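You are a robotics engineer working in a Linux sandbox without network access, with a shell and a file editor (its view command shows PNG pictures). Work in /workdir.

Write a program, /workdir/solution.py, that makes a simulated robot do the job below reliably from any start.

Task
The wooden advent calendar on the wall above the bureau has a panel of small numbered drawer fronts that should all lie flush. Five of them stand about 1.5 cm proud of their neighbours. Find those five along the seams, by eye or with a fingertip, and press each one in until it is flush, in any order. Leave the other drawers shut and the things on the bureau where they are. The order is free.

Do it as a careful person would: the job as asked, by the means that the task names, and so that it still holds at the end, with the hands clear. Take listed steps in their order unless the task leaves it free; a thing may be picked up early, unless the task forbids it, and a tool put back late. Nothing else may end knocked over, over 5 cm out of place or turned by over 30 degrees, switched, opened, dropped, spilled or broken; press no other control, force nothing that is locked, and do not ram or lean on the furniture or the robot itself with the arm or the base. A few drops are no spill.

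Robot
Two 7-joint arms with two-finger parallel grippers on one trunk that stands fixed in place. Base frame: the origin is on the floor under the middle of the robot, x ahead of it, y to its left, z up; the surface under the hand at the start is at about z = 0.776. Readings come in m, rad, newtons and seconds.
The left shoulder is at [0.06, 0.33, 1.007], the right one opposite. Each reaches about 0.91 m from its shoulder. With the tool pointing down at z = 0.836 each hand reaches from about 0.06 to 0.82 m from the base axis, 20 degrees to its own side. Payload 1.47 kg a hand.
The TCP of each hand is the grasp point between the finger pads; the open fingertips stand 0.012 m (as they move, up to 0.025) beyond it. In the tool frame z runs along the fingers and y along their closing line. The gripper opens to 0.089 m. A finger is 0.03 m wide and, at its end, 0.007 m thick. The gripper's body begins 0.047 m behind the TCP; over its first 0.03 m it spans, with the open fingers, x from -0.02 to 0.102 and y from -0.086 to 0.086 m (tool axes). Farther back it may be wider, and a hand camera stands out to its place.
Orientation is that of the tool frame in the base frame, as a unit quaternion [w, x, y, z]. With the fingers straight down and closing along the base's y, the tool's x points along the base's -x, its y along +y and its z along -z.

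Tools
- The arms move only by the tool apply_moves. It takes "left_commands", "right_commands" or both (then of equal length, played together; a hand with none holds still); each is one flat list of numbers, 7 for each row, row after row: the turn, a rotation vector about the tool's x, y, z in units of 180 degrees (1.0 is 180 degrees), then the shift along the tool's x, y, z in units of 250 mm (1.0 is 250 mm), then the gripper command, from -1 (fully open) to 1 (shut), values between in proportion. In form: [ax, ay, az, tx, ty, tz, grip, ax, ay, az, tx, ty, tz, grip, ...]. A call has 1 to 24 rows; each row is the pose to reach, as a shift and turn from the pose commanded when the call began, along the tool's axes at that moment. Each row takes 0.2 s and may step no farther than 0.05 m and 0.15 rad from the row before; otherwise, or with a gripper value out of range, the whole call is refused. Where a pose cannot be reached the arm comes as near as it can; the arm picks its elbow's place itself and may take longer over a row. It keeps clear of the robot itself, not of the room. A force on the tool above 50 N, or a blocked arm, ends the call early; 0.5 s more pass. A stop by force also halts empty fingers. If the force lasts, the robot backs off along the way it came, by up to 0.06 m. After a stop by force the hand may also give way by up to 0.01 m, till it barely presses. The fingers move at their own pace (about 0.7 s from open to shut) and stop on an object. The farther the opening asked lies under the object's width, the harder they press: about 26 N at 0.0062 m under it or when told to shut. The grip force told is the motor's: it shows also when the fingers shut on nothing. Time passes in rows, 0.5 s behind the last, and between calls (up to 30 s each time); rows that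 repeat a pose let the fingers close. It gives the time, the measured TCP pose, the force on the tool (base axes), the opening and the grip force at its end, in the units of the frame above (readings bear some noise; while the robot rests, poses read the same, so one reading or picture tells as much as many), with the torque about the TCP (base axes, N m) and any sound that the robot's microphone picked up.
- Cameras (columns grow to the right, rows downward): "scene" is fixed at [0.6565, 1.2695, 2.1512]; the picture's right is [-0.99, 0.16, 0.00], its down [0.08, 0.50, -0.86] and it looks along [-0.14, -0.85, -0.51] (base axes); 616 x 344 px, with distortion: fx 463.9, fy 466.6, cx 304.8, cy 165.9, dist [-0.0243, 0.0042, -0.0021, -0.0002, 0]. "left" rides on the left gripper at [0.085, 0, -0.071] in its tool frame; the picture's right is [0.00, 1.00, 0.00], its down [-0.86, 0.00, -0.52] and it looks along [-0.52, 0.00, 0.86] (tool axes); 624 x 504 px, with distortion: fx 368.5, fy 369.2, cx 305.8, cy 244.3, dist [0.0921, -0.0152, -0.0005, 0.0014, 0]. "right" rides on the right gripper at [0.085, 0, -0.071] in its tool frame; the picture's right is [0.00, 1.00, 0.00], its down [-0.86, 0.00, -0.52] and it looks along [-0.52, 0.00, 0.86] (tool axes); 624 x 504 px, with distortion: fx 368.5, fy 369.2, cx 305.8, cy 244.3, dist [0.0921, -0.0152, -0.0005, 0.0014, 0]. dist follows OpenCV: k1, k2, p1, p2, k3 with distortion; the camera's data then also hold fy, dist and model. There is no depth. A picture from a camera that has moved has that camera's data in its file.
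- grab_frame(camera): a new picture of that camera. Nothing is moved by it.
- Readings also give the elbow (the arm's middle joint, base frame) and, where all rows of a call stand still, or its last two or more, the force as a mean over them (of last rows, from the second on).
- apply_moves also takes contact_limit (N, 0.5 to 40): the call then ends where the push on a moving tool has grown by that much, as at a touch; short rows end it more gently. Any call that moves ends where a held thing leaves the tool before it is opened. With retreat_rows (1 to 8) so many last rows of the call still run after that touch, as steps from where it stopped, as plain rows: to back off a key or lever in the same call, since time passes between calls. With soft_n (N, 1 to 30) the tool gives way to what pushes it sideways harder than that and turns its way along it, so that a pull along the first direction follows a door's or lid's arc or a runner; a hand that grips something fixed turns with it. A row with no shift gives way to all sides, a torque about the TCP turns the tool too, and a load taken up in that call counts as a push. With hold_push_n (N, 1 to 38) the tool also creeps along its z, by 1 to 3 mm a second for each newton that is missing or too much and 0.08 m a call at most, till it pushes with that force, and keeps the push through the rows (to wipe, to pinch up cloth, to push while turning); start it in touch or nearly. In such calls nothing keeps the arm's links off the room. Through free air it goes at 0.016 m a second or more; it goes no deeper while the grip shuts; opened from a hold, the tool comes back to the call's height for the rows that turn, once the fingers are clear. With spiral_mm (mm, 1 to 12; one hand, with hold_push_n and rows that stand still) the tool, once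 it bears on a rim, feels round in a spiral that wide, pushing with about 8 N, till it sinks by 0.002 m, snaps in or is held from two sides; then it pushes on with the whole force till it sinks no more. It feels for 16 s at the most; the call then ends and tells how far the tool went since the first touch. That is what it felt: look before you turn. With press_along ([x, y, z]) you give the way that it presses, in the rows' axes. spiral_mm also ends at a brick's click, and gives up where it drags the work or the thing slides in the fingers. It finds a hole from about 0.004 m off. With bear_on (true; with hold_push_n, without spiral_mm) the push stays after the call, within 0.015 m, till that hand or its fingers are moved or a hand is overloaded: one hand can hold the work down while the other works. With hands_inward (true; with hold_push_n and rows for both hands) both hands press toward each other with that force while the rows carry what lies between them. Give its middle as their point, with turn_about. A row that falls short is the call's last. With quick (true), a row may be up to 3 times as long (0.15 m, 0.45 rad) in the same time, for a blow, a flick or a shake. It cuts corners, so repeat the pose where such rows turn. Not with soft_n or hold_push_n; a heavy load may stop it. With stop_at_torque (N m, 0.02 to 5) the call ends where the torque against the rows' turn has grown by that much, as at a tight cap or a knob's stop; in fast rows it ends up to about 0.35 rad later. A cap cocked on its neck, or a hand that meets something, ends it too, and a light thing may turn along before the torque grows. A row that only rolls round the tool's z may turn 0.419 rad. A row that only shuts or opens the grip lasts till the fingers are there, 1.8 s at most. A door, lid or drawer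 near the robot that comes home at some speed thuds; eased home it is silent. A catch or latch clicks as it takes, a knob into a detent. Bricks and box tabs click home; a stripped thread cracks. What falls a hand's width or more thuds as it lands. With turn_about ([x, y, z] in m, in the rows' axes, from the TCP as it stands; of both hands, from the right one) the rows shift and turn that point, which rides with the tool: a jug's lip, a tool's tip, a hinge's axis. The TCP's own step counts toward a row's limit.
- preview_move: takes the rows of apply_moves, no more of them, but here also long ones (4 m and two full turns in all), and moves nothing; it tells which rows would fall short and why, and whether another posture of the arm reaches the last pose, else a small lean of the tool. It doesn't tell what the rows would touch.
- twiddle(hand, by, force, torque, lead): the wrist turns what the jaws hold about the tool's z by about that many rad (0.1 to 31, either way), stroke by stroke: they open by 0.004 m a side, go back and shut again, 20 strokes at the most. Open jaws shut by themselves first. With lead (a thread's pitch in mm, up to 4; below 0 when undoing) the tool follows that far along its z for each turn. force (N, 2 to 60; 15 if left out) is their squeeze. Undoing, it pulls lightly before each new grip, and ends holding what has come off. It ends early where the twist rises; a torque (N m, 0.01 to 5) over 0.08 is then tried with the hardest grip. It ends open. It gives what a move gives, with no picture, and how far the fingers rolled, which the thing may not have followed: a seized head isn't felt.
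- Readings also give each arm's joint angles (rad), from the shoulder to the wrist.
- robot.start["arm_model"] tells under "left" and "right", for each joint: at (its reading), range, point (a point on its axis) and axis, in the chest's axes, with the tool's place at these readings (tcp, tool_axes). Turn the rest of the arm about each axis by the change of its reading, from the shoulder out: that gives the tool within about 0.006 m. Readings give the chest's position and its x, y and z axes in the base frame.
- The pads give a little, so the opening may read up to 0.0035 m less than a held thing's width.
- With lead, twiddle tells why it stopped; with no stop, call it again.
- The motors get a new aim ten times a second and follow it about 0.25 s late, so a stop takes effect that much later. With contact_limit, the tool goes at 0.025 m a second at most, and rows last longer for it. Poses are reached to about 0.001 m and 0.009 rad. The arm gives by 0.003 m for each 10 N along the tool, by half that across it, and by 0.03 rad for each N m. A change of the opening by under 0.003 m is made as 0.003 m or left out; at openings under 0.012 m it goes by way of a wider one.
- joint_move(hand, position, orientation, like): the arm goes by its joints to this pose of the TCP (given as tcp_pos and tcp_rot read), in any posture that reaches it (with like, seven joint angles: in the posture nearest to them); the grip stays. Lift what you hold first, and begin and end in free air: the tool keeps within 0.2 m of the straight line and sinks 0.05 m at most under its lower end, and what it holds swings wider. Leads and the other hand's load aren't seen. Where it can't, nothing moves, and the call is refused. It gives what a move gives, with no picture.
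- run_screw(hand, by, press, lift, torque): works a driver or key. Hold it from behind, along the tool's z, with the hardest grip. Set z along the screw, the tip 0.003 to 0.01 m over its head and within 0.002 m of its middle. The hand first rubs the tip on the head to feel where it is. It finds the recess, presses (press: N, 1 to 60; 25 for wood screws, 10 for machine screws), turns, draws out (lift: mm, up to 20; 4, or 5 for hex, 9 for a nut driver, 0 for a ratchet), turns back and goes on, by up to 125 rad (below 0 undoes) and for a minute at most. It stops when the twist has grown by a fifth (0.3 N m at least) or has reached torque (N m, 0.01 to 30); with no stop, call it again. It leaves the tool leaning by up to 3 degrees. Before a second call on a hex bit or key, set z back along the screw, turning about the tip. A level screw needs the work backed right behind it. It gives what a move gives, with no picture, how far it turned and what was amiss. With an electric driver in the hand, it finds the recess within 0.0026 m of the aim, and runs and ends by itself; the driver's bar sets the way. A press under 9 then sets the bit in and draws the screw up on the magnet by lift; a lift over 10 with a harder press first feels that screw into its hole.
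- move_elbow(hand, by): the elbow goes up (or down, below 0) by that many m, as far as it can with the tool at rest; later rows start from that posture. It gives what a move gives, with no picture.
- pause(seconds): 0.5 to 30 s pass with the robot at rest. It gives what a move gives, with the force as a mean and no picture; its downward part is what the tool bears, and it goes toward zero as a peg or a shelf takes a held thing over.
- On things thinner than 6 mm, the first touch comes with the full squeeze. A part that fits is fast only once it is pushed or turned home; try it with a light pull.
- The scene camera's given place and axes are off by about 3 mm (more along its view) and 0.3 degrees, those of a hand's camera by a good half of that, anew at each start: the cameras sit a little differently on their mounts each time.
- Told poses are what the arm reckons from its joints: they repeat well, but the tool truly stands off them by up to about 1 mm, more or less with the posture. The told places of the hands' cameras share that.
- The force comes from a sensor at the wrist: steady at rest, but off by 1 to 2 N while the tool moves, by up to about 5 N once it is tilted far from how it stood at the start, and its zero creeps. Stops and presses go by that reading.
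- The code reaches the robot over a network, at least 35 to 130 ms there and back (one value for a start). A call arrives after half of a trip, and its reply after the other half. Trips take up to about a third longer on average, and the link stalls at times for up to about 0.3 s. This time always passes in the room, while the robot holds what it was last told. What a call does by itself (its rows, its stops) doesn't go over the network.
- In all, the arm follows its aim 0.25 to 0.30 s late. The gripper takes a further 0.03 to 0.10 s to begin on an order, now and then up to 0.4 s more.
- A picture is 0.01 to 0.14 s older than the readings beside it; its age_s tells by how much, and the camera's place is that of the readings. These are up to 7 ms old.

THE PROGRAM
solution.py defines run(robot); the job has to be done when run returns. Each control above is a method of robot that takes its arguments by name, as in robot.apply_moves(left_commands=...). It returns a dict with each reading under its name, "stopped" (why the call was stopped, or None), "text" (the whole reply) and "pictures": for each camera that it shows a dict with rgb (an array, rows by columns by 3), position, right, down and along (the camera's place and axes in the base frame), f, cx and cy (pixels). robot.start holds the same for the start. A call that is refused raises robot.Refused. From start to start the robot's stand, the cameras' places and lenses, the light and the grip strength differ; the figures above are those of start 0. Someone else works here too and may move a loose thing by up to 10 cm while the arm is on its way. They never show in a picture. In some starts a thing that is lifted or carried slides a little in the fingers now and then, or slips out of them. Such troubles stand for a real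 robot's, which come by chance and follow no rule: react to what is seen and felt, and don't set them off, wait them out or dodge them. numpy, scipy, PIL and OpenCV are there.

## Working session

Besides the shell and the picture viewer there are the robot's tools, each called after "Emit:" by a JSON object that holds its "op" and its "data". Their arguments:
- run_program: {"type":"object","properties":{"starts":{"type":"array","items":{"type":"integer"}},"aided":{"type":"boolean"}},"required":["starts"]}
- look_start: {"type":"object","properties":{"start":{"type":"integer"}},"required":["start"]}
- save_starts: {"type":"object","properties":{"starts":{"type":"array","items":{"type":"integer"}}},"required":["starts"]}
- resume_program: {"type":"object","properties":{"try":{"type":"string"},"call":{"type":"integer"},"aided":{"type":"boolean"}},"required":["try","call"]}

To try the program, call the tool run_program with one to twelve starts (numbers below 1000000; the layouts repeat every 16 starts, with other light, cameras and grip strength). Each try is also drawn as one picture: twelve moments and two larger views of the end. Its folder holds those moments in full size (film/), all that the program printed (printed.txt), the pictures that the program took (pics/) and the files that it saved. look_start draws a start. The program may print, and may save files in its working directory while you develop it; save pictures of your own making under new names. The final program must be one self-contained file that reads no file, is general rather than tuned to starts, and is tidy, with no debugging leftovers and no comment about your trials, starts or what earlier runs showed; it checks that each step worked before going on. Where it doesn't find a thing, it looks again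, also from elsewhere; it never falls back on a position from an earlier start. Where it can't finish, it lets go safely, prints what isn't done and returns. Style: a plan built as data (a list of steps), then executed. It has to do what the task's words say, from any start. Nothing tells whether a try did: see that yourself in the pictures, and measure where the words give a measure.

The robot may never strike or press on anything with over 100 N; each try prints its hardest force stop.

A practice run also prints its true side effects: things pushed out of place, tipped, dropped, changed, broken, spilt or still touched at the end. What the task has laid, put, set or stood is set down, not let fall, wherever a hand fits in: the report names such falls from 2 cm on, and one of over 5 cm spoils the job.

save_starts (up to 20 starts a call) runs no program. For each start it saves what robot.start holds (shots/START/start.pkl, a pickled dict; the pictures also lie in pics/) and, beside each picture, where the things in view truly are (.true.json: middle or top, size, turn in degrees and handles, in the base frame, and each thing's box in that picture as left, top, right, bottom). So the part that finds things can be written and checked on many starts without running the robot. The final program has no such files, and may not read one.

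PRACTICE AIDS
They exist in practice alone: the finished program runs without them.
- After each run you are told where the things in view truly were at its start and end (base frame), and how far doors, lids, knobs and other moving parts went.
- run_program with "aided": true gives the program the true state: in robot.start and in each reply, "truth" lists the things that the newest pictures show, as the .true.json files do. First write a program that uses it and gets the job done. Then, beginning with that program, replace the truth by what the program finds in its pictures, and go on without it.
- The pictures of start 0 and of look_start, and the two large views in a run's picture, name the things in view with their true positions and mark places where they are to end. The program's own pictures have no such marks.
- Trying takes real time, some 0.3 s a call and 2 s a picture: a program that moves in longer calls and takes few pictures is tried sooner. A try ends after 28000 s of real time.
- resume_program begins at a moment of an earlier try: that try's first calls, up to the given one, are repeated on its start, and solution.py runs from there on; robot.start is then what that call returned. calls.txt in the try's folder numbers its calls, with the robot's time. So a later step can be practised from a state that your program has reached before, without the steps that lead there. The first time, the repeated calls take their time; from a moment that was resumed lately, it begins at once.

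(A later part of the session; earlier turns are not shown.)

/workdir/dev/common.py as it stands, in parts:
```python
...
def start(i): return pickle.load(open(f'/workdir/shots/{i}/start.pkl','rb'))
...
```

Emit:
{"op": "run_program", "data": {"starts": [6,13]}}

```text
start 6: the program ran to its end; ended at 136 s after 66 calls; force stops 0; side effects: none; picture: runs/006_start6/film.png
truly, at the start (base frame, m): advent drawer 9 middle [0.773, 0.089, 1.039], slid to 0.015 (shut 0.0, open 0.09); advent drawer 18 middle [0.772, -0.067, 1.101], slid to 0.015 (shut 0.0, open 0.09); advent drawer 4 middle [0.773, 0.011, 1.163], slid to 0.015 (shut 0.0, open 0.09); advent drawer 14 middle [0.772, -0.145, 1.225], slid to 0.015 (shut 0.0, open 0.09); advent drawer 19 middle [0.773, 0.089, 1.225], slid to 0.015 (shut 0.0, open 0.09); small bauble middle [0.593, -0.403, 1.22], turned 110.0 degrees
truly, at the end (base frame, m): advent drawer 9 middle [0.788, 0.089, 1.039], slid to -0.0 (shut 0.0, open 0.09); advent drawer 18 middle [0.787, -0.067, 1.101], slid to -0.0 (shut 0.0, open 0.09); advent drawer 4 middle [0.788, 0.011, 1.163], slid to -0.0 (shut 0.0, open 0.09); advent drawer 14 middle [0.787, -0.145, 1.225], slid to -0.0 (shut 0.0, open 0.09); advent drawer 19 middle [0.788, 0.089, 1.225], slid to -0.0 (shut 0.0, open 0.09); advent drawer 10 middle [0.787, -0.067, 1.225], slid to 0.0 (shut 0.0, open 0.09); advent drawer 22 middle [0.788, 0.011, 1.225], slid to 0.0 (shut 0.0, open 0.09); advent drawer 7 middle [0.787, -0.067, 1.163], slid to 0.0 (shut 0.0, open 0.09); advent drawer 13 middle [0.787, -0.145, 1.163], slid to 0.0 (shut 0.0, open 0.09); advent drawer 24 middle [0.788, 0.089, 1.163], slid to 0.0 (shut 0.0, open 0.09); foil-wrapped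 chocolate middle [0.779, -0.223, 1.225], turned 0.0 degrees; advent drawer 2 middle [0.788, 0.011, 1.101], slid to 0.0 (shut 0.0, open 0.09); advent drawer 23 middle [0.787, -0.223, 1.225], slid to 0.0 (shut 0.0, open 0.09); advent drawer 11 middle [0.789, 0.167, 1.225], slid to 0.0 (shut 0.0, open 0.09); advent drawer 3 middle [0.787, -0.145, 1.101], slid to 0.0 (shut 0.0, open 0.09); advent drawer 8 middle [0.788, 0.089, 1.101], slid to 0.0 (shut 0.0, open 0.09)
truly, parts that move: advent drawer 9 slides from 0 (shut) to 90 (open) mm: 15 at the start, -0 to 15 on the way, -0 at the end; advent drawer 18 slides from 0 (shut) to 90 (open) mm: 15 at the start, -0 to 15 on the way, -0 at the end; advent drawer 4 slides from 0 (shut) to 90 (open) mm: 15 at the start, -0 to 15 on the way, -0 at the end; advent drawer 14 slides from 0 (shut) to 90 (open) mm: 15 at the start, -0 to 15 on the way, -0 at the end; advent drawer 19 slides from 0 (shut) to 90 (open) mm: 15 at the start, -0 to 15 on the way, -0 at the end; advent drawer 10 slides from 0 (shut) to 90 (open) mm: 0 at the start, 0 to 0 on the way, 0 at the end; advent drawer 22 slides from 0 (shut) to 90 (open) mm: 0 at the start, 0 to 0 on the way, 0 at the end; advent drawer 7 slides from 0 (shut) to 90 (open) mm: 0 at the start, 0 to 0 on the way, 0 at the end
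row 1 column 2 stands out by 15.1 mm
row 1 column 5 stands out by 14.9 mm
row 2 column 3 stands out by 15.0 mm
row 3 column 4 stands out by 15.0 mm
row 4 column 2 stands out by 14.9 mm
row 1 column 2: pressed to its stop, felt at -0.9 mm
row 1 column 5: pressed to its stop, felt at -1.3 mm
row 2 column 3: pressed to its stop, felt at -1.1 mm
row 3 column 4: pressed to its stop, felt at -0.6 mm
row 4 column 2: pressed to its stop, felt at -0.6 mm
row 1 column 2 stands out by 0.0 mm
row 1 column 5 stands out by -0.1 mm
row 2 column 3 stands out by 0.1 mm
row 3 column 4 stands out by -0.1 mm
row 4 column 2 stands out by -0.1 mm
Done: 5 drawers pressed flush.

start 13: the program ran to its end; ended at 131 s after 65 calls; force stops 0; side effects: none; picture: runs/006_start13/film.png
truly, at the start (base frame, m): advent drawer 9 middle [0.563, -0.724, 1.047], slid to 0.015 (shut 0.0, open 0.09); advent drawer 18 middle [0.445, -0.826, 1.109], slid to 0.015 (shut 0.0, open 0.09); advent drawer 4 middle [0.504, -0.775, 1.171], slid to 0.015 (shut 0.0, open 0.09); advent drawer 14 middle [0.385, -0.877, 1.233], slid to 0.015 (shut 0.0, open 0.09); advent drawer 19 middle [0.563, -0.724, 1.233], slid to 0.015 (shut 0.0, open 0.09); advent drawer 23 middle [0.336, -0.939, 1.233], slid to 0.0 (shut 0.0, open 0.09); advent drawer 10 middle [0.454, -0.837, 1.233], slid to 0.0 (shut 0.0, open 0.09); advent drawer 13 middle [0.395, -0.888, 1.171], slid to 0.0 (shut 0.0, open 0.09); advent drawer 5 middle [0.336, -0.939, 1.171], slid to 0.0 (shut 0.0, open 0.09); advent drawer 7 middle [0.454, -0.837, 1.171], slid to 0.0 (shut 0.0, open 0.09); advent drawer 22 middle [0.513, -0.786, 1.233], slid to 0.0 (shut 0.0, open 0.09); advent drawer 3 middle [0.395, -0.888, 1.109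], slid to 0.0 (shut 0.0, open 0.09); advent drawer 16 middle [0.336, -0.939, 1.109], slid to 0.0 (shut 0.0, open 0.09)
truly, at the end (base frame, m): advent drawer 9 middle [0.572, -0.735, 1.047], slid to -0.0 (shut 0.0, open 0.09); advent drawer 18 middle [0.454, -0.837, 1.109], slid to -0.0 (shut 0.0, open 0.09); advent drawer 4 middle [0.513, -0.786, 1.171], slid to -0.0 (shut 0.0, open 0.09); advent drawer 14 middle [0.395, -0.888, 1.233], slid to -0.0 (shut 0.0, open 0.09); advent drawer 19 middle [0.572, -0.735, 1.233], slid to -0.0 (shut 0.0, open 0.09); advent drawer 22 middle [0.513, -0.786, 1.233], slid to 0.0 (shut 0.0, open 0.09); advent drawer 10 middle [0.454, -0.837, 1.233], slid to 0.0 (shut 0.0, open 0.09); advent drawer 24 middle [0.572, -0.735, 1.171], slid to 0.0 (shut 0.0, open 0.09); advent drawer 7 middle [0.454, -0.837, 1.171], slid to 0.0 (shut 0.0, open 0.09); advent drawer 11 middle [0.632, -0.684, 1.233], slid to 0.0 (shut 0.0, open 0.09); advent drawer 2 middle [0.513, -0.786, 1.109], slid to 0.0 (shut 0.0, open 0.09); advent drawer 6 middle [0.632, -0.684, 1.171], slid to 0.0 (shut 0.0, open 0.09); foil-wrapped chocolate middle [0.45, -0.832, 1.109], turned -49.0 degrees; advent drawer 8 middle [0.572, -0.735, 1.109], slid to 0.0 (shut 0.0, open 0.09); advent drawer 13 middle [0.395, -0.888, 1.171], slid to 0.0 (shut 0.0, open 0.09); foil-wrapped chocolate middle [0.627, -0.679, 1.109], turned -49.0 degrees
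truly, parts that move: advent drawer 9 slides from 0 (shut) to 90 (open) mm: 15 at the start, -0 to 15 on the way, -0 at the end; advent drawer 18 slides from 0 (shut) to 90 (open) mm: 15 at the start, -0 to 15 on the way, -0 at the end; advent drawer 4 slides from 0 (shut) to 90 (open) mm: 15 at the start, -0 to 15 on the way, -0 at the end; advent drawer 14 slides from 0 (shut) to 90 (open) mm: 15 at the start, -0 to 15 on the way, -0 at the end; advent drawer 19 slides from 0 (shut) to 90 (open) mm: 15 at the start, -0 to 15 on the way, -0 at the end; advent drawer 23 slides from 0 (shut) to 90 (open) mm: 0 at the start, 0 to 0 on the way, 0 at the end; advent drawer 10 slides from 0 (shut) to 90 (open) mm: 0 at the start, 0 to 0 on the way, 0 at the end; advent drawer 13 slides from 0 (shut) to 90 (open) mm: 0 at the start, 0 to 0 on the way, 0 at the end
row 1 column 2 stands out by 14.9 mm
row 1 column 5 stands out by 15.0 mm
row 2 column 3 stands out by 14.9 mm
row 3 column 4 stands out by 14.8 mm
row 4 column 2 stands out by 14.9 mm
row 1 column 2: pressed to its stop, felt at -2.6 mm
row 1 column 5: pressed to its stop, felt at -2.2 mm
row 2 column 3: pressed to its stop, felt at -1.9 mm
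row 3 column 4: pressed to its stop, felt at -1.7 mm
row 4 column 2: pressed to its stop, felt at -2.8 mm
row 1 column 2 stands out by -0.0 mm
row 1 column 5 stands out by -0.0 mm
row 2 column 3 stands out by 0.1 mm
row 3 column 4 stands out by -0.1 mm
row 4 column 2 stands out by 0.1 mm
Done: 5 drawers pressed flush.
```

View /workdir/runs/006_start13/film.png

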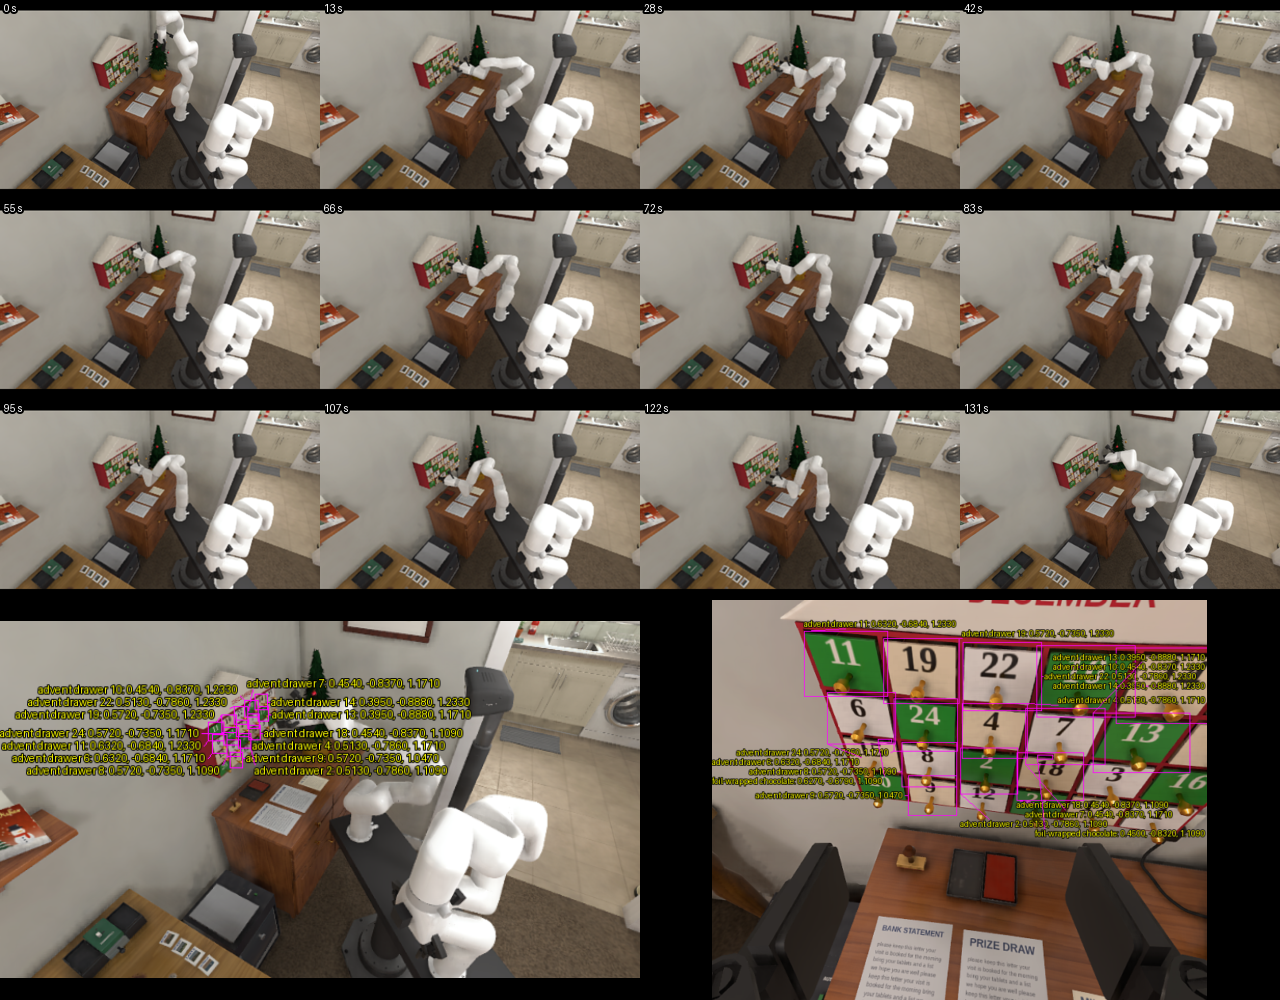

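```bash
cd /workdir; cp solution.py dev/v1.py; sed -n 1,36p runs/006_start13/calls.txt | tr '\n' ';'
```

```text
1 4.0 s apply_moves;2 7.0 s apply_moves;3 7.1 s grab_frame;4 8.7 s apply_moves;5 8.9 s grab_frame;6 13.2 s joint_move;7 14.6 s apply_moves;8 14.7 s grab_frame;9 16.2 s apply_moves;10 16.3 s grab_frame;11 17.8 s apply_moves;12 17.9 s grab_frame;13 19.4 s apply_moves;14 19.5 s grab_frame;15 21.0 s apply_moves;16 21.1 s grab_frame;17 22.7 s apply_moves;18 22.9 s grab_frame;19 28.1 s joint_move;20 29.9 s apply_moves;21 32.8 s apply_moves;22 36.2 s apply_moves;23 41.7 s apply_moves;24 44.6 s apply_moves;25 46.0 s apply_moves;26 48.4 s apply_moves;27 51.3 s apply_moves;28 54.5 s apply_moves;29 60.0 s apply_moves;30 62.4 s apply_moves;31 63.8 s apply_moves;32 65.9 s apply_moves;33 68.7 s apply_moves;34 72.1 s apply_moves;35 77.6 s apply_moves;36 80.1 s apply_moves;
```

```bash
cd /workdir; cat > dev/spy.py <<'EOF'


import pickle
_run, _Job, JOBS = run, Job, []
class Job(_Job):
    def __init__(s, r): super().__init__(r); JOBS.append(s)
class Spy:
    def __init__(s, r): s.r, s.log, s.start, s.Refused = r, [], r.start, r.Refused
    def __getattr__(s, n):
        def f(**k):
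            try: o = getattr(s.r, n)(**k)
            except s.Refused as e: s.log.append((n, k, {'refused': str(e)})); raise
            s.log.append((n, k, {a: b for a, b in o.items() if a != 'pictures'}))
            return o
        return f
def run(robot):
    global print
    s = Spy(robot); out = []; p = print; print = out.append
    try: _run(s)
    finally:
        j = JOBS[-1]; p(out[-1:])
        pickle.dump(dict(log=s.log, out=out, side=j.arm and j.arm.side, mid=j.panel and j.panel.middle, axes=j.panel and j.panel.axes, model=robot.start['arm_model']), open('spy.pkl', 'wb'))
EOF
cat > dev/rep.py <<'EOF'
import sys,pickle,numpy as np,re
np.set_printoptions(precision=2,suppress=True,linewidth=200)
for d in sys.argv[1:]:
    D=pickle.load(open(d+'/spy.pkl','rb'));s=D['side'];L=[l for l in D['log'] if 'refused' not in l[2]]
    q=np.array([l[2][s+'_joint angles'] for l in L]);R=np.array(D['model'][s]['range'])
    el=(np.array([l[2][s+'_elbow'] for l in L])-D['mid'])@D['axes'].T
    F=np.array([l[2][s+'_wrist_force'] for l in L])
    print(d,s,len(L),'margin',np.minimum(q-R[:,0],R[:,1]-q).min(0),'elbow',el.min(0),el.max(0),'Fmax %.1f'%np.linalg.norm(F,axis=1).max(),'heard',[(k,x) for k,l in enumerate(L) for x in l[2]['text'].split('\n') if 'heard' in x],[l[2] for l in D['log'] if 'refused' in l[2]])
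    print('    ',' '.join(re.findall(r'(-?[\d.]+|nan) mm',' '.join(D['out']))),[o for o in D['out'][:-1] if ' mm' not in o])
EOF
cat dev/v1.py dev/spy.py > solution.py
```

```text
(no output)
```

Emit:
{"op": "run_program", "data": {"starts": [19,30,31,11]}}

```text
start 19: the program ran to its end; ended at 106 s after 60 calls; force stops 0; side effects: none; picture: runs/007_start19/film.png
truly, at the start (base frame, m): advent drawer 9 middle [0.617, -0.084, 1.043], slid to 0.015 (shut 0.0, open 0.09); advent drawer 18 middle [0.623, -0.239, 1.105], slid to 0.015 (shut 0.0, open 0.09); advent drawer 4 middle [0.62, -0.162, 1.167], slid to 0.015 (shut 0.0, open 0.09); advent drawer 14 middle [0.627, -0.317, 1.229], slid to 0.015 (shut 0.0, open 0.09); advent drawer 19 middle [0.617, -0.084, 1.229], slid to 0.015 (shut 0.0, open 0.09); foil-wrapped chocolate middle [0.609, -0.084, 1.228], turned 3.0 degrees; foil-wrapped chocolate middle [0.628, -0.161, 1.228], turned 3.0 degrees; foil-wrapped chocolate middle [0.62, -0.318, 1.228], turned 3.0 degrees; advent drawer 22 middle [0.635, -0.161, 1.229], slid to 0.0 (shut 0.0, open 0.09); advent drawer 10 middle [0.638, -0.239, 1.229], slid to 0.0 (shut 0.0, open 0.09); advent drawer 7 middle [0.638, -0.239, 1.167], slid to 0.0 (shut 0.0, open 0.09); foil-wrapped chocolate middle [0.616, -0.24, 1.104], turned 3.0 degrees; advent drawer 24 middle [0.632, -0.083, 1.167], slid to 0.0 (shut 0.0, open 0.09); advent drawer 13 middle [0.642, -0.317, 1.167], slid to 0.0 (shut 0.0, open 0.09)
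truly, at the end (base frame, m): advent drawer 9 middle [0.632, -0.083, 1.043], slid to -0.0 (shut 0.0, open 0.09); advent drawer 18 middle [0.638, -0.239, 1.105], slid to -0.0 (shut 0.0, open 0.09); advent drawer 4 middle [0.635, -0.161, 1.167], slid to -0.0 (shut 0.0, open 0.09); advent drawer 14 middle [0.642, -0.317, 1.229], slid to -0.0 (shut 0.0, open 0.09); advent drawer 19 middle [0.632, -0.083, 1.229], slid to -0.0 (shut 0.0, open 0.09); foil-wrapped chocolate middle [0.628, -0.161, 1.228], turned 3.0 degrees; advent drawer 10 middle [0.638, -0.239, 1.229], slid to 0.0 (shut 0.0, open 0.09); advent drawer 22 middle [0.635, -0.161, 1.229], slid to 0.0 (shut 0.0, open 0.09); advent drawer 7 middle [0.638, -0.239, 1.167], slid to 0.0 (shut 0.0, open 0.09); foil-wrapped chocolate middle [0.635, -0.317, 1.166], turned 3.0 degrees; advent drawer 13 middle [0.642, -0.317, 1.167], slid to 0.0 (shut 0.0, open 0.09); advent drawer 24 middle [0.632, -0.083, 1.167], slid to 0.0 (shut 0.0, open 0.09); advent drawer 2 middle [0.635, -0.161, 1.105], slid to 0.0 (shut 0.0, open 0.09); foil-wrapped chocolate middle [0.638, -0.395, 1.228], turned 3.0 degrees; advent drawer 23 middle [0.645, -0.395, 1.229], slid to 0.0 (shut 0.0, open 0.09); advent drawer 11 middle [0.628, -0.005, 1.229], slid to 0.0 (shut 0.0, open 0.09)
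truly, parts that move: advent drawer 9 slides from 0 (shut) to 90 (open) mm: 15 at the start, -0 to 15 on the way, -0 at the end; advent drawer 18 slides from 0 (shut) to 90 (open) mm: 15 at the start, -0 to 15 on the way, -0 at the end; advent drawer 4 slides from 0 (shut) to 90 (open) mm: 15 at the start, -0 to 15 on the way, -0 at the end; advent drawer 14 slides from 0 (shut) to 90 (open) mm: 15 at the start, -0 to 15 on the way, -0 at the end; advent drawer 19 slides from 0 (shut) to 90 (open) mm: 15 at the start, -0 to 15 on the way, -0 at the end; advent drawer 22 slides from 0 (shut) to 90 (open) mm: 0 at the start, 0 to 0 on the way, 0 at the end; advent drawer 10 slides from 0 (shut) to 90 (open) mm: 0 at the start, 0 to 0 on the way, 0 at the end; advent drawer 7 slides from 0 (shut) to 90 (open) mm: 0 at the start, 0 to 0 on the way, 0 at the end
['Done: 5 drawers pressed flush.']

start 30: the program ran to its end; ended at 139 s after 66 calls; force stops 0; side effects: none; picture: runs/007_start30/film.png
truly, at the start (base frame, m): advent drawer 9 middle [0.697, 0.229, 1.039], slid to 0.015 (shut 0.0, open 0.09); advent drawer 18 middle [0.711, 0.074, 1.101], slid to 0.015 (shut 0.0, open 0.09); advent drawer 4 middle [0.704, 0.152, 1.163], slid to 0.015 (shut 0.0, open 0.09); advent drawer 14 middle [0.718, -0.004, 1.225], slid to 0.015 (shut 0.0, open 0.09); advent drawer 19 middle [0.697, 0.229, 1.225], slid to 0.015 (shut 0.0, open 0.09); small bauble middle [0.494, -0.389, 1.129], turned -165.0 degrees; small bauble middle [0.479, -0.301, 1.039], turned 155.0 degrees; christmas tree boughs middle [0.604, -0.359, 1.061], turned to 0.0 degrees (shut 0.0, open 360.0); small bauble middle [0.632, -0.249, 1.129], turned 75.0 degrees; small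 bauble middle [0.616, -0.496, 1.039], turned -85.0 degrees; foil-wrapped chocolate middle [0.689, 0.229, 1.225], turned 5.0 degrees; small bauble middle [0.716, -0.279, 1.039], turned 35.0 degrees; christmas tree dial middle [0.507, -0.368, 0.822], turned to 0.0 degrees (shut 0.0, open 100.0)
truly, at the end (base frame, m): advent drawer 9 middle [0.711, 0.231, 1.039], slid to -0.0 (shut 0.0, open 0.09); advent drawer 18 middle [0.726, 0.076, 1.101], slid to -0.0 (shut 0.0, open 0.09); advent drawer 4 middle [0.719, 0.153, 1.163], slid to -0.0 (shut 0.0, open 0.09); advent drawer 14 middle [0.733, -0.002, 1.225], slid to -0.0 (shut 0.0, open 0.09); advent drawer 19 middle [0.711, 0.231, 1.225], slid to -0.0 (shut 0.0, open 0.09); small bauble middle [0.494, -0.389, 1.129], turned -165.0 degrees; small bauble middle [0.565, -0.278, 1.219], turned 115.0 degrees; small bauble middle [0.553, -0.432, 1.219], turned -125.0 degrees; small bauble middle [0.479, -0.301, 1.039], turned 155.0 degrees; advent drawer 11 middle [0.704, 0.309, 1.225], slid to 0.0 (shut 0.0, open 0.09); foil-wrapped chocolate middle [0.712, 0.153, 1.225], turned 5.0 degrees; advent drawer 6 middle [0.704, 0.309, 1.163], slid to 0.0 (shut 0.0, open 0.09); advent drawer 24 middle [0.711, 0.231, 1.163], slid to 0.0 (shut 0.0, open 0.09); advent drawer 22 middle [0.719, 0.153, 1.225], slid to 0.0 (shut 0.0, open 0.09); christmas tree boughs middle [0.604, -0.359, 1.061], turned to 0.0 degrees (shut 0.0, open 360.0); small bauble middle [0.632, -0.249, 1.129], turned 75.0 degrees
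truly, parts that move: advent drawer 9 slides from 0 (shut) to 90 (open) mm: 15 at the start, -0 to 15 on the way, -0 at the end; advent drawer 18 slides from 0 (shut) to 90 (open) mm: 15 at the start, -0 to 15 on the way, -0 at the end; advent drawer 4 slides from 0 (shut) to 90 (open) mm: 15 at the start, -0 to 15 on the way, -0 at the end; advent drawer 14 slides from 0 (shut) to 90 (open) mm: 15 at the start, -0 to 15 on the way, -0 at the end; advent drawer 19 slides from 0 (shut) to 90 (open) mm: 15 at the start, -0 to 15 on the way, -0 at the end; christmas tree boughs turns from 0 (shut) to 360 (open) degrees: 0 at the start, 0 to 0 on the way, 0 at the end; christmas tree dial turns from 0 (shut) to 100 (open) degrees: 0 at the start, 0 to 0 on the way, 0 at the end; advent drawer 11 slides from 0 (shut) to 90 (open) mm: 0 at the start, 0 to 0 on the way, 0 at the end
['Done: 5 drawers pressed flush.']

start 31: the program ran to its end; ended at 135 s after 65 calls; force stops 0; side effects: none; picture: runs/007_start31/film.png
truly, at the start (base frame, m): advent drawer 9 middle [0.565, 0.649, 1.029], slid to 0.015 (shut 0.0, open 0.09); advent drawer 18 middle [0.681, 0.545, 1.091], slid to 0.015 (shut 0.0, open 0.09); advent drawer 4 middle [0.623, 0.597, 1.153], slid to 0.015 (shut 0.0, open 0.09); advent drawer 14 middle [0.739, 0.493, 1.215], slid to 0.015 (shut 0.0, open 0.09); advent drawer 19 middle [0.565, 0.649, 1.215], slid to 0.015 (shut 0.0, open 0.09); advent drawer 11 middle [0.518, 0.713, 1.215], slid to 0.0 (shut 0.0, open 0.09); advent drawer 6 middle [0.518, 0.713, 1.153], slid to 0.0 (shut 0.0, open 0.09); foil-wrapped chocolate middle [0.513, 0.708, 1.091], turned 48.0 degrees; advent drawer 15 middle [0.518, 0.713, 1.091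], slid to 0.0 (shut 0.0, open 0.09)
truly, at the end (base frame, m): advent drawer 9 middle [0.575, 0.661, 1.029], slid to -0.0 (shut 0.0, open 0.09); advent drawer 18 middle [0.691, 0.556, 1.091], slid to -0.0 (shut 0.0, open 0.09); advent drawer 4 middle [0.633, 0.608, 1.153], slid to -0.0 (shut 0.0, open 0.09); advent drawer 14 middle [0.749, 0.504, 1.215], slid to -0.0 (shut 0.0, open 0.09); advent drawer 19 middle [0.575, 0.661, 1.215], slid to -0.0 (shut 0.0, open 0.09); advent drawer 11 middle [0.518, 0.713, 1.215], slid to 0.0 (shut 0.0, open 0.09); advent drawer 6 middle [0.518, 0.713, 1.153], slid to 0.0 (shut 0.0, open 0.09); advent drawer 24 middle [0.575, 0.661, 1.153], slid to 0.0 (shut 0.0, open 0.09); advent drawer 22 middle [0.633, 0.608, 1.215], slid to 0.0 (shut 0.0, open 0.09); advent drawer 15 middle [0.518, 0.713, 1.091], slid to 0.0 (shut 0.0, open 0.09); advent drawer 8 middle [0.575, 0.661, 1.091], slid to 0.0 (shut 0.0, open 0.09); advent drawer 10 middle [0.691, 0.556, 1.215], slid to 0.0 (shut 0.0, open 0.09); advent drawer 2 middle [0.633, 0.608, 1.091], slid to 0.0 (shut 0.0, open 0.09); advent drawer 7 middle [0.691, 0.556, 1.153], slid to 0.0 (shut 0.0, open 0.09); advent drawer 20 middle [0.518, 0.713, 1.029], slid to 0.0 (shut 0.0, open 0.09); foil-wrapped chocolate middle [0.686, 0.551, 1.091], turned 48.0 degrees
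truly, parts that move: advent drawer 9 slides from 0 (shut) to 90 (open) mm: 15 at the start, -0 to 15 on the way, -0 at the end; advent drawer 18 slides from 0 (shut) to 90 (open) mm: 15 at the start, -0 to 15 on the way, -0 at the end; advent drawer 4 slides from 0 (shut) to 90 (open) mm: 15 at the start, -0 to 15 on the way, -0 at the end; advent drawer 14 slides from 0 (shut) to 90 (open) mm: 15 at the start, -0 to 15 on the way, -0 at the end; advent drawer 19 slides from 0 (shut) to 90 (open) mm: 15 at the start, -0 to 15 on the way, -0 at the end; advent drawer 11 slides from 0 (shut) to 90 (open) mm: 0 at the start, 0 to 0 on the way, 0 at the end; advent drawer 6 slides from 0 (shut) to 90 (open) mm: 0 at the start, 0 to 0 on the way, 0 at the end; advent drawer 15 slides from 0 (shut) to 90 (open) mm: 0 at the start, 0 to 0 on the way, 0 at the end
['Done: 5 drawers pressed flush.']

start 11: the program ran to its end; ended at 123 s after 62 calls; force stops 0; side effects: none; picture: runs/007_start11/film.png
truly, at the start (base frame, m): advent drawer 9 middle [0.743, 0.331, 1.047], slid to 0.015 (shut 0.0, open 0.09); advent drawer 18 middle [0.743, 0.175, 1.109], slid to 0.015 (shut 0.0, open 0.09); advent drawer 4 middle [0.743, 0.253, 1.171], slid to 0.015 (shut 0.0, open 0.09); advent drawer 14 middle [0.742, 0.097, 1.233], slid to 0.015 (shut 0.0, open 0.09); advent drawer 19 middle [0.743, 0.331, 1.233], slid to 0.015 (shut 0.0, open 0.09); small bauble middle [0.483, -0.265, 1.137], turned -170.0 degrees; small bauble middle [0.537, -0.314, 1.227], turned -130.0 degrees; small bauble middle [0.476, -0.177, 1.047], turned 150.0 degrees; small bauble middle [0.564, -0.161, 1.227], turned 110.0 degrees; christmas tree boughs middle [0.595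, -0.245, 1.069], turned to 0.0 degrees (shut 0.0, open 360.0); small bauble middle [0.595, -0.383, 1.047], turned -90.0 degrees; small bauble middle [0.683, -0.261, 1.227], turned -10.0 degrees; small bauble middle [0.634, -0.139, 1.137], turned 70.0 degrees; framed picture middle [0.325, -0.476, 1.628], turned 180.0 degrees; christmas tree dial middle [0.498, -0.245, 0.83], turned to 0.0 degrees (shut 0.0, open 100.0)
truly, at the end (base frame, m): advent drawer 9 middle [0.758, 0.331, 1.047], slid to -0.0 (shut 0.0, open 0.09); advent drawer 18 middle [0.758, 0.175, 1.109], slid to -0.0 (shut 0.0, open 0.09); advent drawer 4 middle [0.758, 0.253, 1.171], slid to -0.0 (shut 0.0, open 0.09); advent drawer 14 middle [0.757, 0.097, 1.233], slid to -0.0 (shut 0.0, open 0.09); advent drawer 19 middle [0.758, 0.331, 1.233], slid to -0.0 (shut 0.0, open 0.09); small bauble middle [0.483, -0.265, 1.137], turned -170.0 degrees; small bauble middle [0.537, -0.314, 1.227], turned -130.0 degrees; small bauble middle [0.476, -0.177, 1.047], turned 150.0 degrees; small bauble middle [0.564, -0.161, 1.227], turned 110.0 degrees; advent drawer 22 middle [0.758, 0.253, 1.233], slid to 0.0 (shut 0.0, open 0.09); advent drawer 11 middle [0.758, 0.409, 1.233], slid to 0.0 (shut 0.0, open 0.09); advent drawer 24 middle [0.758, 0.331, 1.171], slid to 0.0 (shut 0.0, open 0.09); advent drawer 10 middle [0.758, 0.175, 1.233], slid to 0.0 (shut 0.0, open 0.09); christmas tree boughs middle [0.595, -0.245, 1.069], turned to 0.0 degrees (shut 0.0, open 360.0); advent drawer 6 middle [0.758, 0.409, 1.171], slid to 0.0 (shut 0.0, open 0.09); small bauble middle [0.595, -0.383, 1.047], turned -90.0 degrees
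truly, parts that move: advent drawer 9 slides from 0 (shut) to 90 (open) mm: 15 at the start, -0 to 15 on the way, -0 at the end; advent drawer 18 slides from 0 (shut) to 90 (open) mm: 15 at the start, -0 to 15 on the way, -0 at the end; advent drawer 4 slides from 0 (shut) to 90 (open) mm: 15 at the start, -0 to 15 on the way, -0 at the end; advent drawer 14 slides from 0 (shut) to 90 (open) mm: 15 at the start, -0 to 15 on the way, -0 at the end; advent drawer 19 slides from 0 (shut) to 90 (open) mm: 15 at the start, -0 to 15 on the way, -0 at the end; christmas tree boughs turns from 0 (shut) to 360 (open) degrees: 0 at the start, 0 to 0 on the way, 0 at the end; christmas tree dial turns from 0 (shut) to 100 (open) degrees: 0 at the start, 0 to 0 on the way, 0 at the end; advent drawer 22 slides from 0 (shut) to 90 (open) mm: 0 at the start, 0 to 0 on the way, 0 at the end
['Done: 5 drawers pressed flush.']
```

```bash
cd /workdir; python3 dev/rep.py runs/007_*; cp dev/v1.py solution.py
```

```text
Traceback (most recent call last):
  File "/workdir/dev/rep.py", line 5, in <module>
    q=np.array([l[2][s+'_joint angles'] for l in L]);R=np.array(D['model'][s]['range'])
                ~~~~^^^^^^^^^^^^^^^^^^^
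KeyError: 'left_joint angles'
```

```bash
cd /workdir; cmp solution.py dev/v1.py && echo same; ls runs; python3 - <<'EOF'
import pickle,glob,collections
C=collections.Counter()
for f in glob.glob('runs/007_*/spy.pkl'):
    for n,k,o in pickle.load(open(f,'rb'))['log']: C[n,'left_joint angles' in o,'right_joint angles' in o,'left_tcp_pos' in o,'refused' in o]+=1
print(C)
EOF
sed -i "s/if 'refused' not in l\[2\]\]/if s+'_joint angles' in l[2]]/" dev/rep.py; python3 dev/rep.py runs/007_*
```

```text
same
004_start1
005_start0
005_start14
005_start15
005_start3
005_start6
005_start8
006_start13
006_start6
007_start11
007_start19
007_start30
007_start31
Counter({('apply_moves', True, True, True, False): 181, ('grab_frame', False, False, False, False): 64, ('joint_move', True, True, True, False): 8})
runs/007_start11 left 46 margin [1.09 0.67 1.56 0.51 2.57 0.27 1.54] elbow [-0.2  -0.08  0.48] [0.16 0.15 0.84] Fmax 7.5 heard [(19, 'heard: thud')] []
     15.0 15.1 15.1 15.1 14.8 0.4 -1.0 -0.3 -1.1 0.2 -0.1 0.1 -0.1 -0.1 -0.1 []
runs/007_start19 right 44 margin [1.29 0.67 1.63 0.17 2.32 0.07 1.66] elbow [-0.18 -0.07  0.39] [0.23 0.15 0.81] Fmax 2.9 heard [(14, 'heard: thud'), (34, 'heard: thud')] []
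     15.1 15.4 15.0 15.1 15.1 2.9 3.4 2.7 2.7 2.6 -0.1 -0.1 -0.1 -0.1 -0.0 []
runs/007_start30 left 50 margin [1.35 0.71 1.48 0.4  0.68 0.2  0.63] elbow [-0.4  -0.07  0.44] [0.01 0.16 0.8 ] Fmax 12.9 heard [(39, 'heard: thud')] []
     14.9 15.0 14.9 15.0 15.0 -3.1 -3.5 -3.3 -3.1 -2.8 -0.0 0.0 -0.0 -0.0 0.1 []
runs/007_start31 left 49 margin [ 1.51  0.49  1.64  0.24 -0.01  0.12  0.5 ] elbow [-0.57 -0.11  0.34] [-0.18  0.17  0.79] Fmax 3.9 heard [(14, 'heard: thud')] []
     14.9 15.0 15.0 15.0 14.9 -3.1 -3.0 -3.0 -2.9 -2.9 -0.1 0.0 0.0 -0.0 0.0 []
```

```bash
cd /workdir; python3 - <<'EOF'
import pickle,numpy as np
np.set_printoptions(precision=4,suppress=True,linewidth=200)
for d,rng in (('19',range(10,21)),('31',range(10,16)),('30',range(37,42))):
    D=pickle.load(open(f'runs/007_start{d}/spy.pkl','rb'));s=D['side'];L=[l for l in D['log'] if s+'_joint angles' in l[2]]
    print(d)
    for k in rng:
        n,a,o=L[k];print(' ',k,n,len(a.get(s+'_commands',[]))//7,a.get('contact_limit'),o['time_s'],D['axes']@(o[s+'_tcp_pos']-D['mid']),(D['axes']@o[s+'_wrist_force']).round(1),o[s+'_gripper_width'],o['stopped'],'THUD'*('thud' in o['text']))
    if d=='31':
        for k,(n,a,o) in enumerate(L):
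            if k<11 or k>39 or k%6==4: print('   ',k,n,o[s+'_joint angles'],(D['axes']@(o[s+'_elbow']-D['mid'])).round(2))
    if d=='19': print([x for x in L[14][2]['text'].split('\n') if not x.startswith(('left_','right_','chest'))])
EOF
```

```text
19
  10 joint_move 0 None 24.6 [0.029  0.0387 0.1485] [-0.5 -0.3 -0.8] 0.0888 None 
  11 apply_moves 7 None 26.6 [-0.1113  0.108   0.0952] [-0.1 -0.5 -1. ] 0.0 None 
  12 apply_moves 11 6 29.4 [-0.1109  0.1078  0.0451] [-0.3 -0.4 -1. ] 0.0 None 
  13 apply_moves 14 8 32.9 [-0.1108  0.1078  0.0293] [ 0.5 -0.3  2. ] 0.0 None 
  14 apply_moves 24 8 36.8 [-0.1107  0.1078  0.0264] [-0.  -0.5  0.9] 0.0 stopped in row 16 (right hand): the force on the tool changed by as much as was asked; the commanded pose now lies on the row's line, as far along as the tool got THUD
  15 apply_moves 3 None 38.0 [-0.1108  0.1075  0.0971] [-0.1 -0.7 -1. ] 0.0 None 
  16 apply_moves 10 None 40.8 [0.1163 0.1086 0.098 ] [-0.2 -0.2 -0.9] 0.0 None 
  17 apply_moves 11 6 43.6 [0.1162 0.1088 0.0443] [-0.4  0.  -0.9] 0.0 None 
  18 apply_moves 14 8 47.0 [0.1157 0.109  0.0302] [-0.7 -0.1  2.4] 0.0 None 
  19 apply_moves 24 8 51.1 [0.1158 0.1091 0.0269] [ 0.4 -0.3  0.9] 0.0 stopped in row 18 (right hand): the force on the tool changed by as much as was asked; the commanded pose now lies on the row's line, as far along as the tool got 
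  20 apply_moves 3 None 52.3 [0.1156 0.1077 0.0972] [-0.2  0.  -1.2] 0.0 None 
['time_s: 36.8', "right joints allow a turn about the tool's z of: [3.316, -6.109]", 'heard: thud', "stopped in row 16 (right hand): the force on the tool changed by as much as was asked; the commanded pose now lies on the row's line, as far along as the tool got"]
31
  10 joint_move 0 None 30.5 [-0.0554  0.0396  0.1557] [ 0.3 -1.6 -0.9] 0.0887 None 
  11 apply_moves 5 None 32.3 [-0.1219  0.1095  0.0999] [-0.2 -2.  -0.4] 0.0 None 
  12 apply_moves 11 6 35.1 [-0.1216  0.1087  0.0483] [-0.2 -1.8 -0.2] 0.0 None 
  13 apply_moves 13 8 38.3 [-0.1216  0.1093  0.035 ] [-1.  -2.2  2.8] 0.0 None 
  14 apply_moves 24 8 43.8 [-0.1218  0.1092  0.0247] [-0.6 -2.3  3. ] 0.0 None THUD
  15 apply_moves 15 8 46.9 [-0.1219  0.1092  0.0247] [-1.  -1.5  2.6] 0.0 stopped in row 13 (left hand): the force on the tool changed by as much as was asked; the commanded pose now lies on the row's line, as far along as the tool got 
    0 apply_moves [-0.754, -0.211, -0.349, 1.107, -0.091, 2.236, 0.052] [-0.3   0.17  0.56]
    1 apply_moves [-0.499, -1.232, 0.002, 2.684, -0.003, 0.433, 0.003] [-0.36  0.02  0.79]
    2 apply_moves [-0.653, -0.984, 0.464, 2.52, 0.047, 0.311, 0.354] [-0.29  0.07  0.76]
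    3 joint_move [0.068, -0.766, -0.286, 2.665, -2.557, 0.604, 2.396] [-0.42  0.12  0.64]
    4 apply_moves [0.232, -0.304, -0.178, 2.435, -2.44, 0.916, 2.512] [-0.31  0.16  0.55]
    5 apply_moves [0.112, -0.648, -0.333, 2.658, -2.705, 0.744, 2.555] [-0.4   0.13  0.61]
    6 apply_moves [-0.002, -0.92, -0.541, 2.747, -2.923, 0.569, 2.503] [-0.45  0.08  0.66]
    7 apply_moves [0.583, -1.534, -1.374, 2.869, -3.06, 0.874, 1.637] [-0.57 -0.11  0.54]
    8 apply_moves [0.983, -1.124, -1.278, 2.787, -2.976, 1.185, 1.965] [-0.51  0.01  0.43]
    9 apply_moves [1.545, -0.97, -1.412, 2.557, -2.826, 1.459, 2.0] [-0.4   0.04  0.34]
    10 joint_move [-0.469, -0.374, 0.361, 2.833, 0.431, -1.021, -0.138] [-0.28  0.16  0.61]
    16 apply_moves [-0.524, -0.468, 0.143, 2.686, 0.284, -0.761, -0.164] [-0.3   0.15  0.63]
    22 apply_moves [-0.436, 0.227, 0.785, 1.948, 0.991, -1.162, -0.925] [-0.2   0.15  0.46]
    28 apply_moves [-0.632, -0.171, 0.532, 2.611, 0.572, -1.047, -0.274] [-0.25  0.17  0.56]
    34 apply_moves [-0.476, 0.232, 0.609, 2.417, 0.693, -1.344, -0.435] [-0.21  0.14  0.45]
    40 apply_moves [-0.766, 0.195, 0.38, 2.805, 0.183, -1.539, -0.103] [-0.25  0.15  0.44]
    41 apply_moves [-0.401, 0.452, 0.595, 2.367, 0.579, -1.491, -0.421] [-0.18  0.11  0.41]
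    42 apply_moves [-0.634, 0.218, 0.48, 2.726, 0.309, -1.494, -0.162] [-0.23  0.15  0.44]
    43 apply_moves [-0.836, 0.101, 0.291, 2.892, 0.003, -1.52, -0.026] [-0.26  0.15  0.46]
    44 apply_moves [-0.883, -0.339, 0.274, 2.923, -0.061, -1.192, 0.115] [-0.26  0.16  0.59]
    45 apply_moves [-0.737, -0.187, 0.578, 2.763, 0.356, -1.192, -0.08] [-0.25  0.17  0.56]
    46 apply_moves [-0.546, 0.178, 0.768, 2.393, 0.682, -1.319, -0.48] [-0.22  0.15  0.47]
    47 apply_moves [-0.119, -0.494, 0.394, 2.005, 2.231, -0.785, -1.937] [-0.32  0.15  0.63]
    48 apply_moves [0.113, -0.888, -0.037, 2.19, 2.325, -0.806, -2.34] [-0.44  0.09  0.66]
30
  37 apply_moves 11 6 110.4 [-0.1228 -0.0752  0.0484] [ 2.5 -1.8  3.2] 0.0 None 
  38 apply_moves 13 8 113.6 [-0.1225 -0.0754  0.0347] [ 2.5 -3.7  6.9] 0.0 None 
  39 apply_moves 24 8 119.1 [-0.1223 -0.0753  0.0256] [ 2.3 -1.9  6.7] 0.0 None THUD
  40 apply_moves 14 8 121.8 [-0.1223 -0.0752  0.0252] [ 2.7 -1.8  5.5] 0.0 stopped in row 11 (left hand): the force on the tool changed by as much as was asked; the commanded pose now lies on the row's line, as far along as the tool got 
  41 apply_moves 4 None 123.3 [-0.1224 -0.0747  0.102 ] [ 2.4 -2.1  3.2] 0.0 None 
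```

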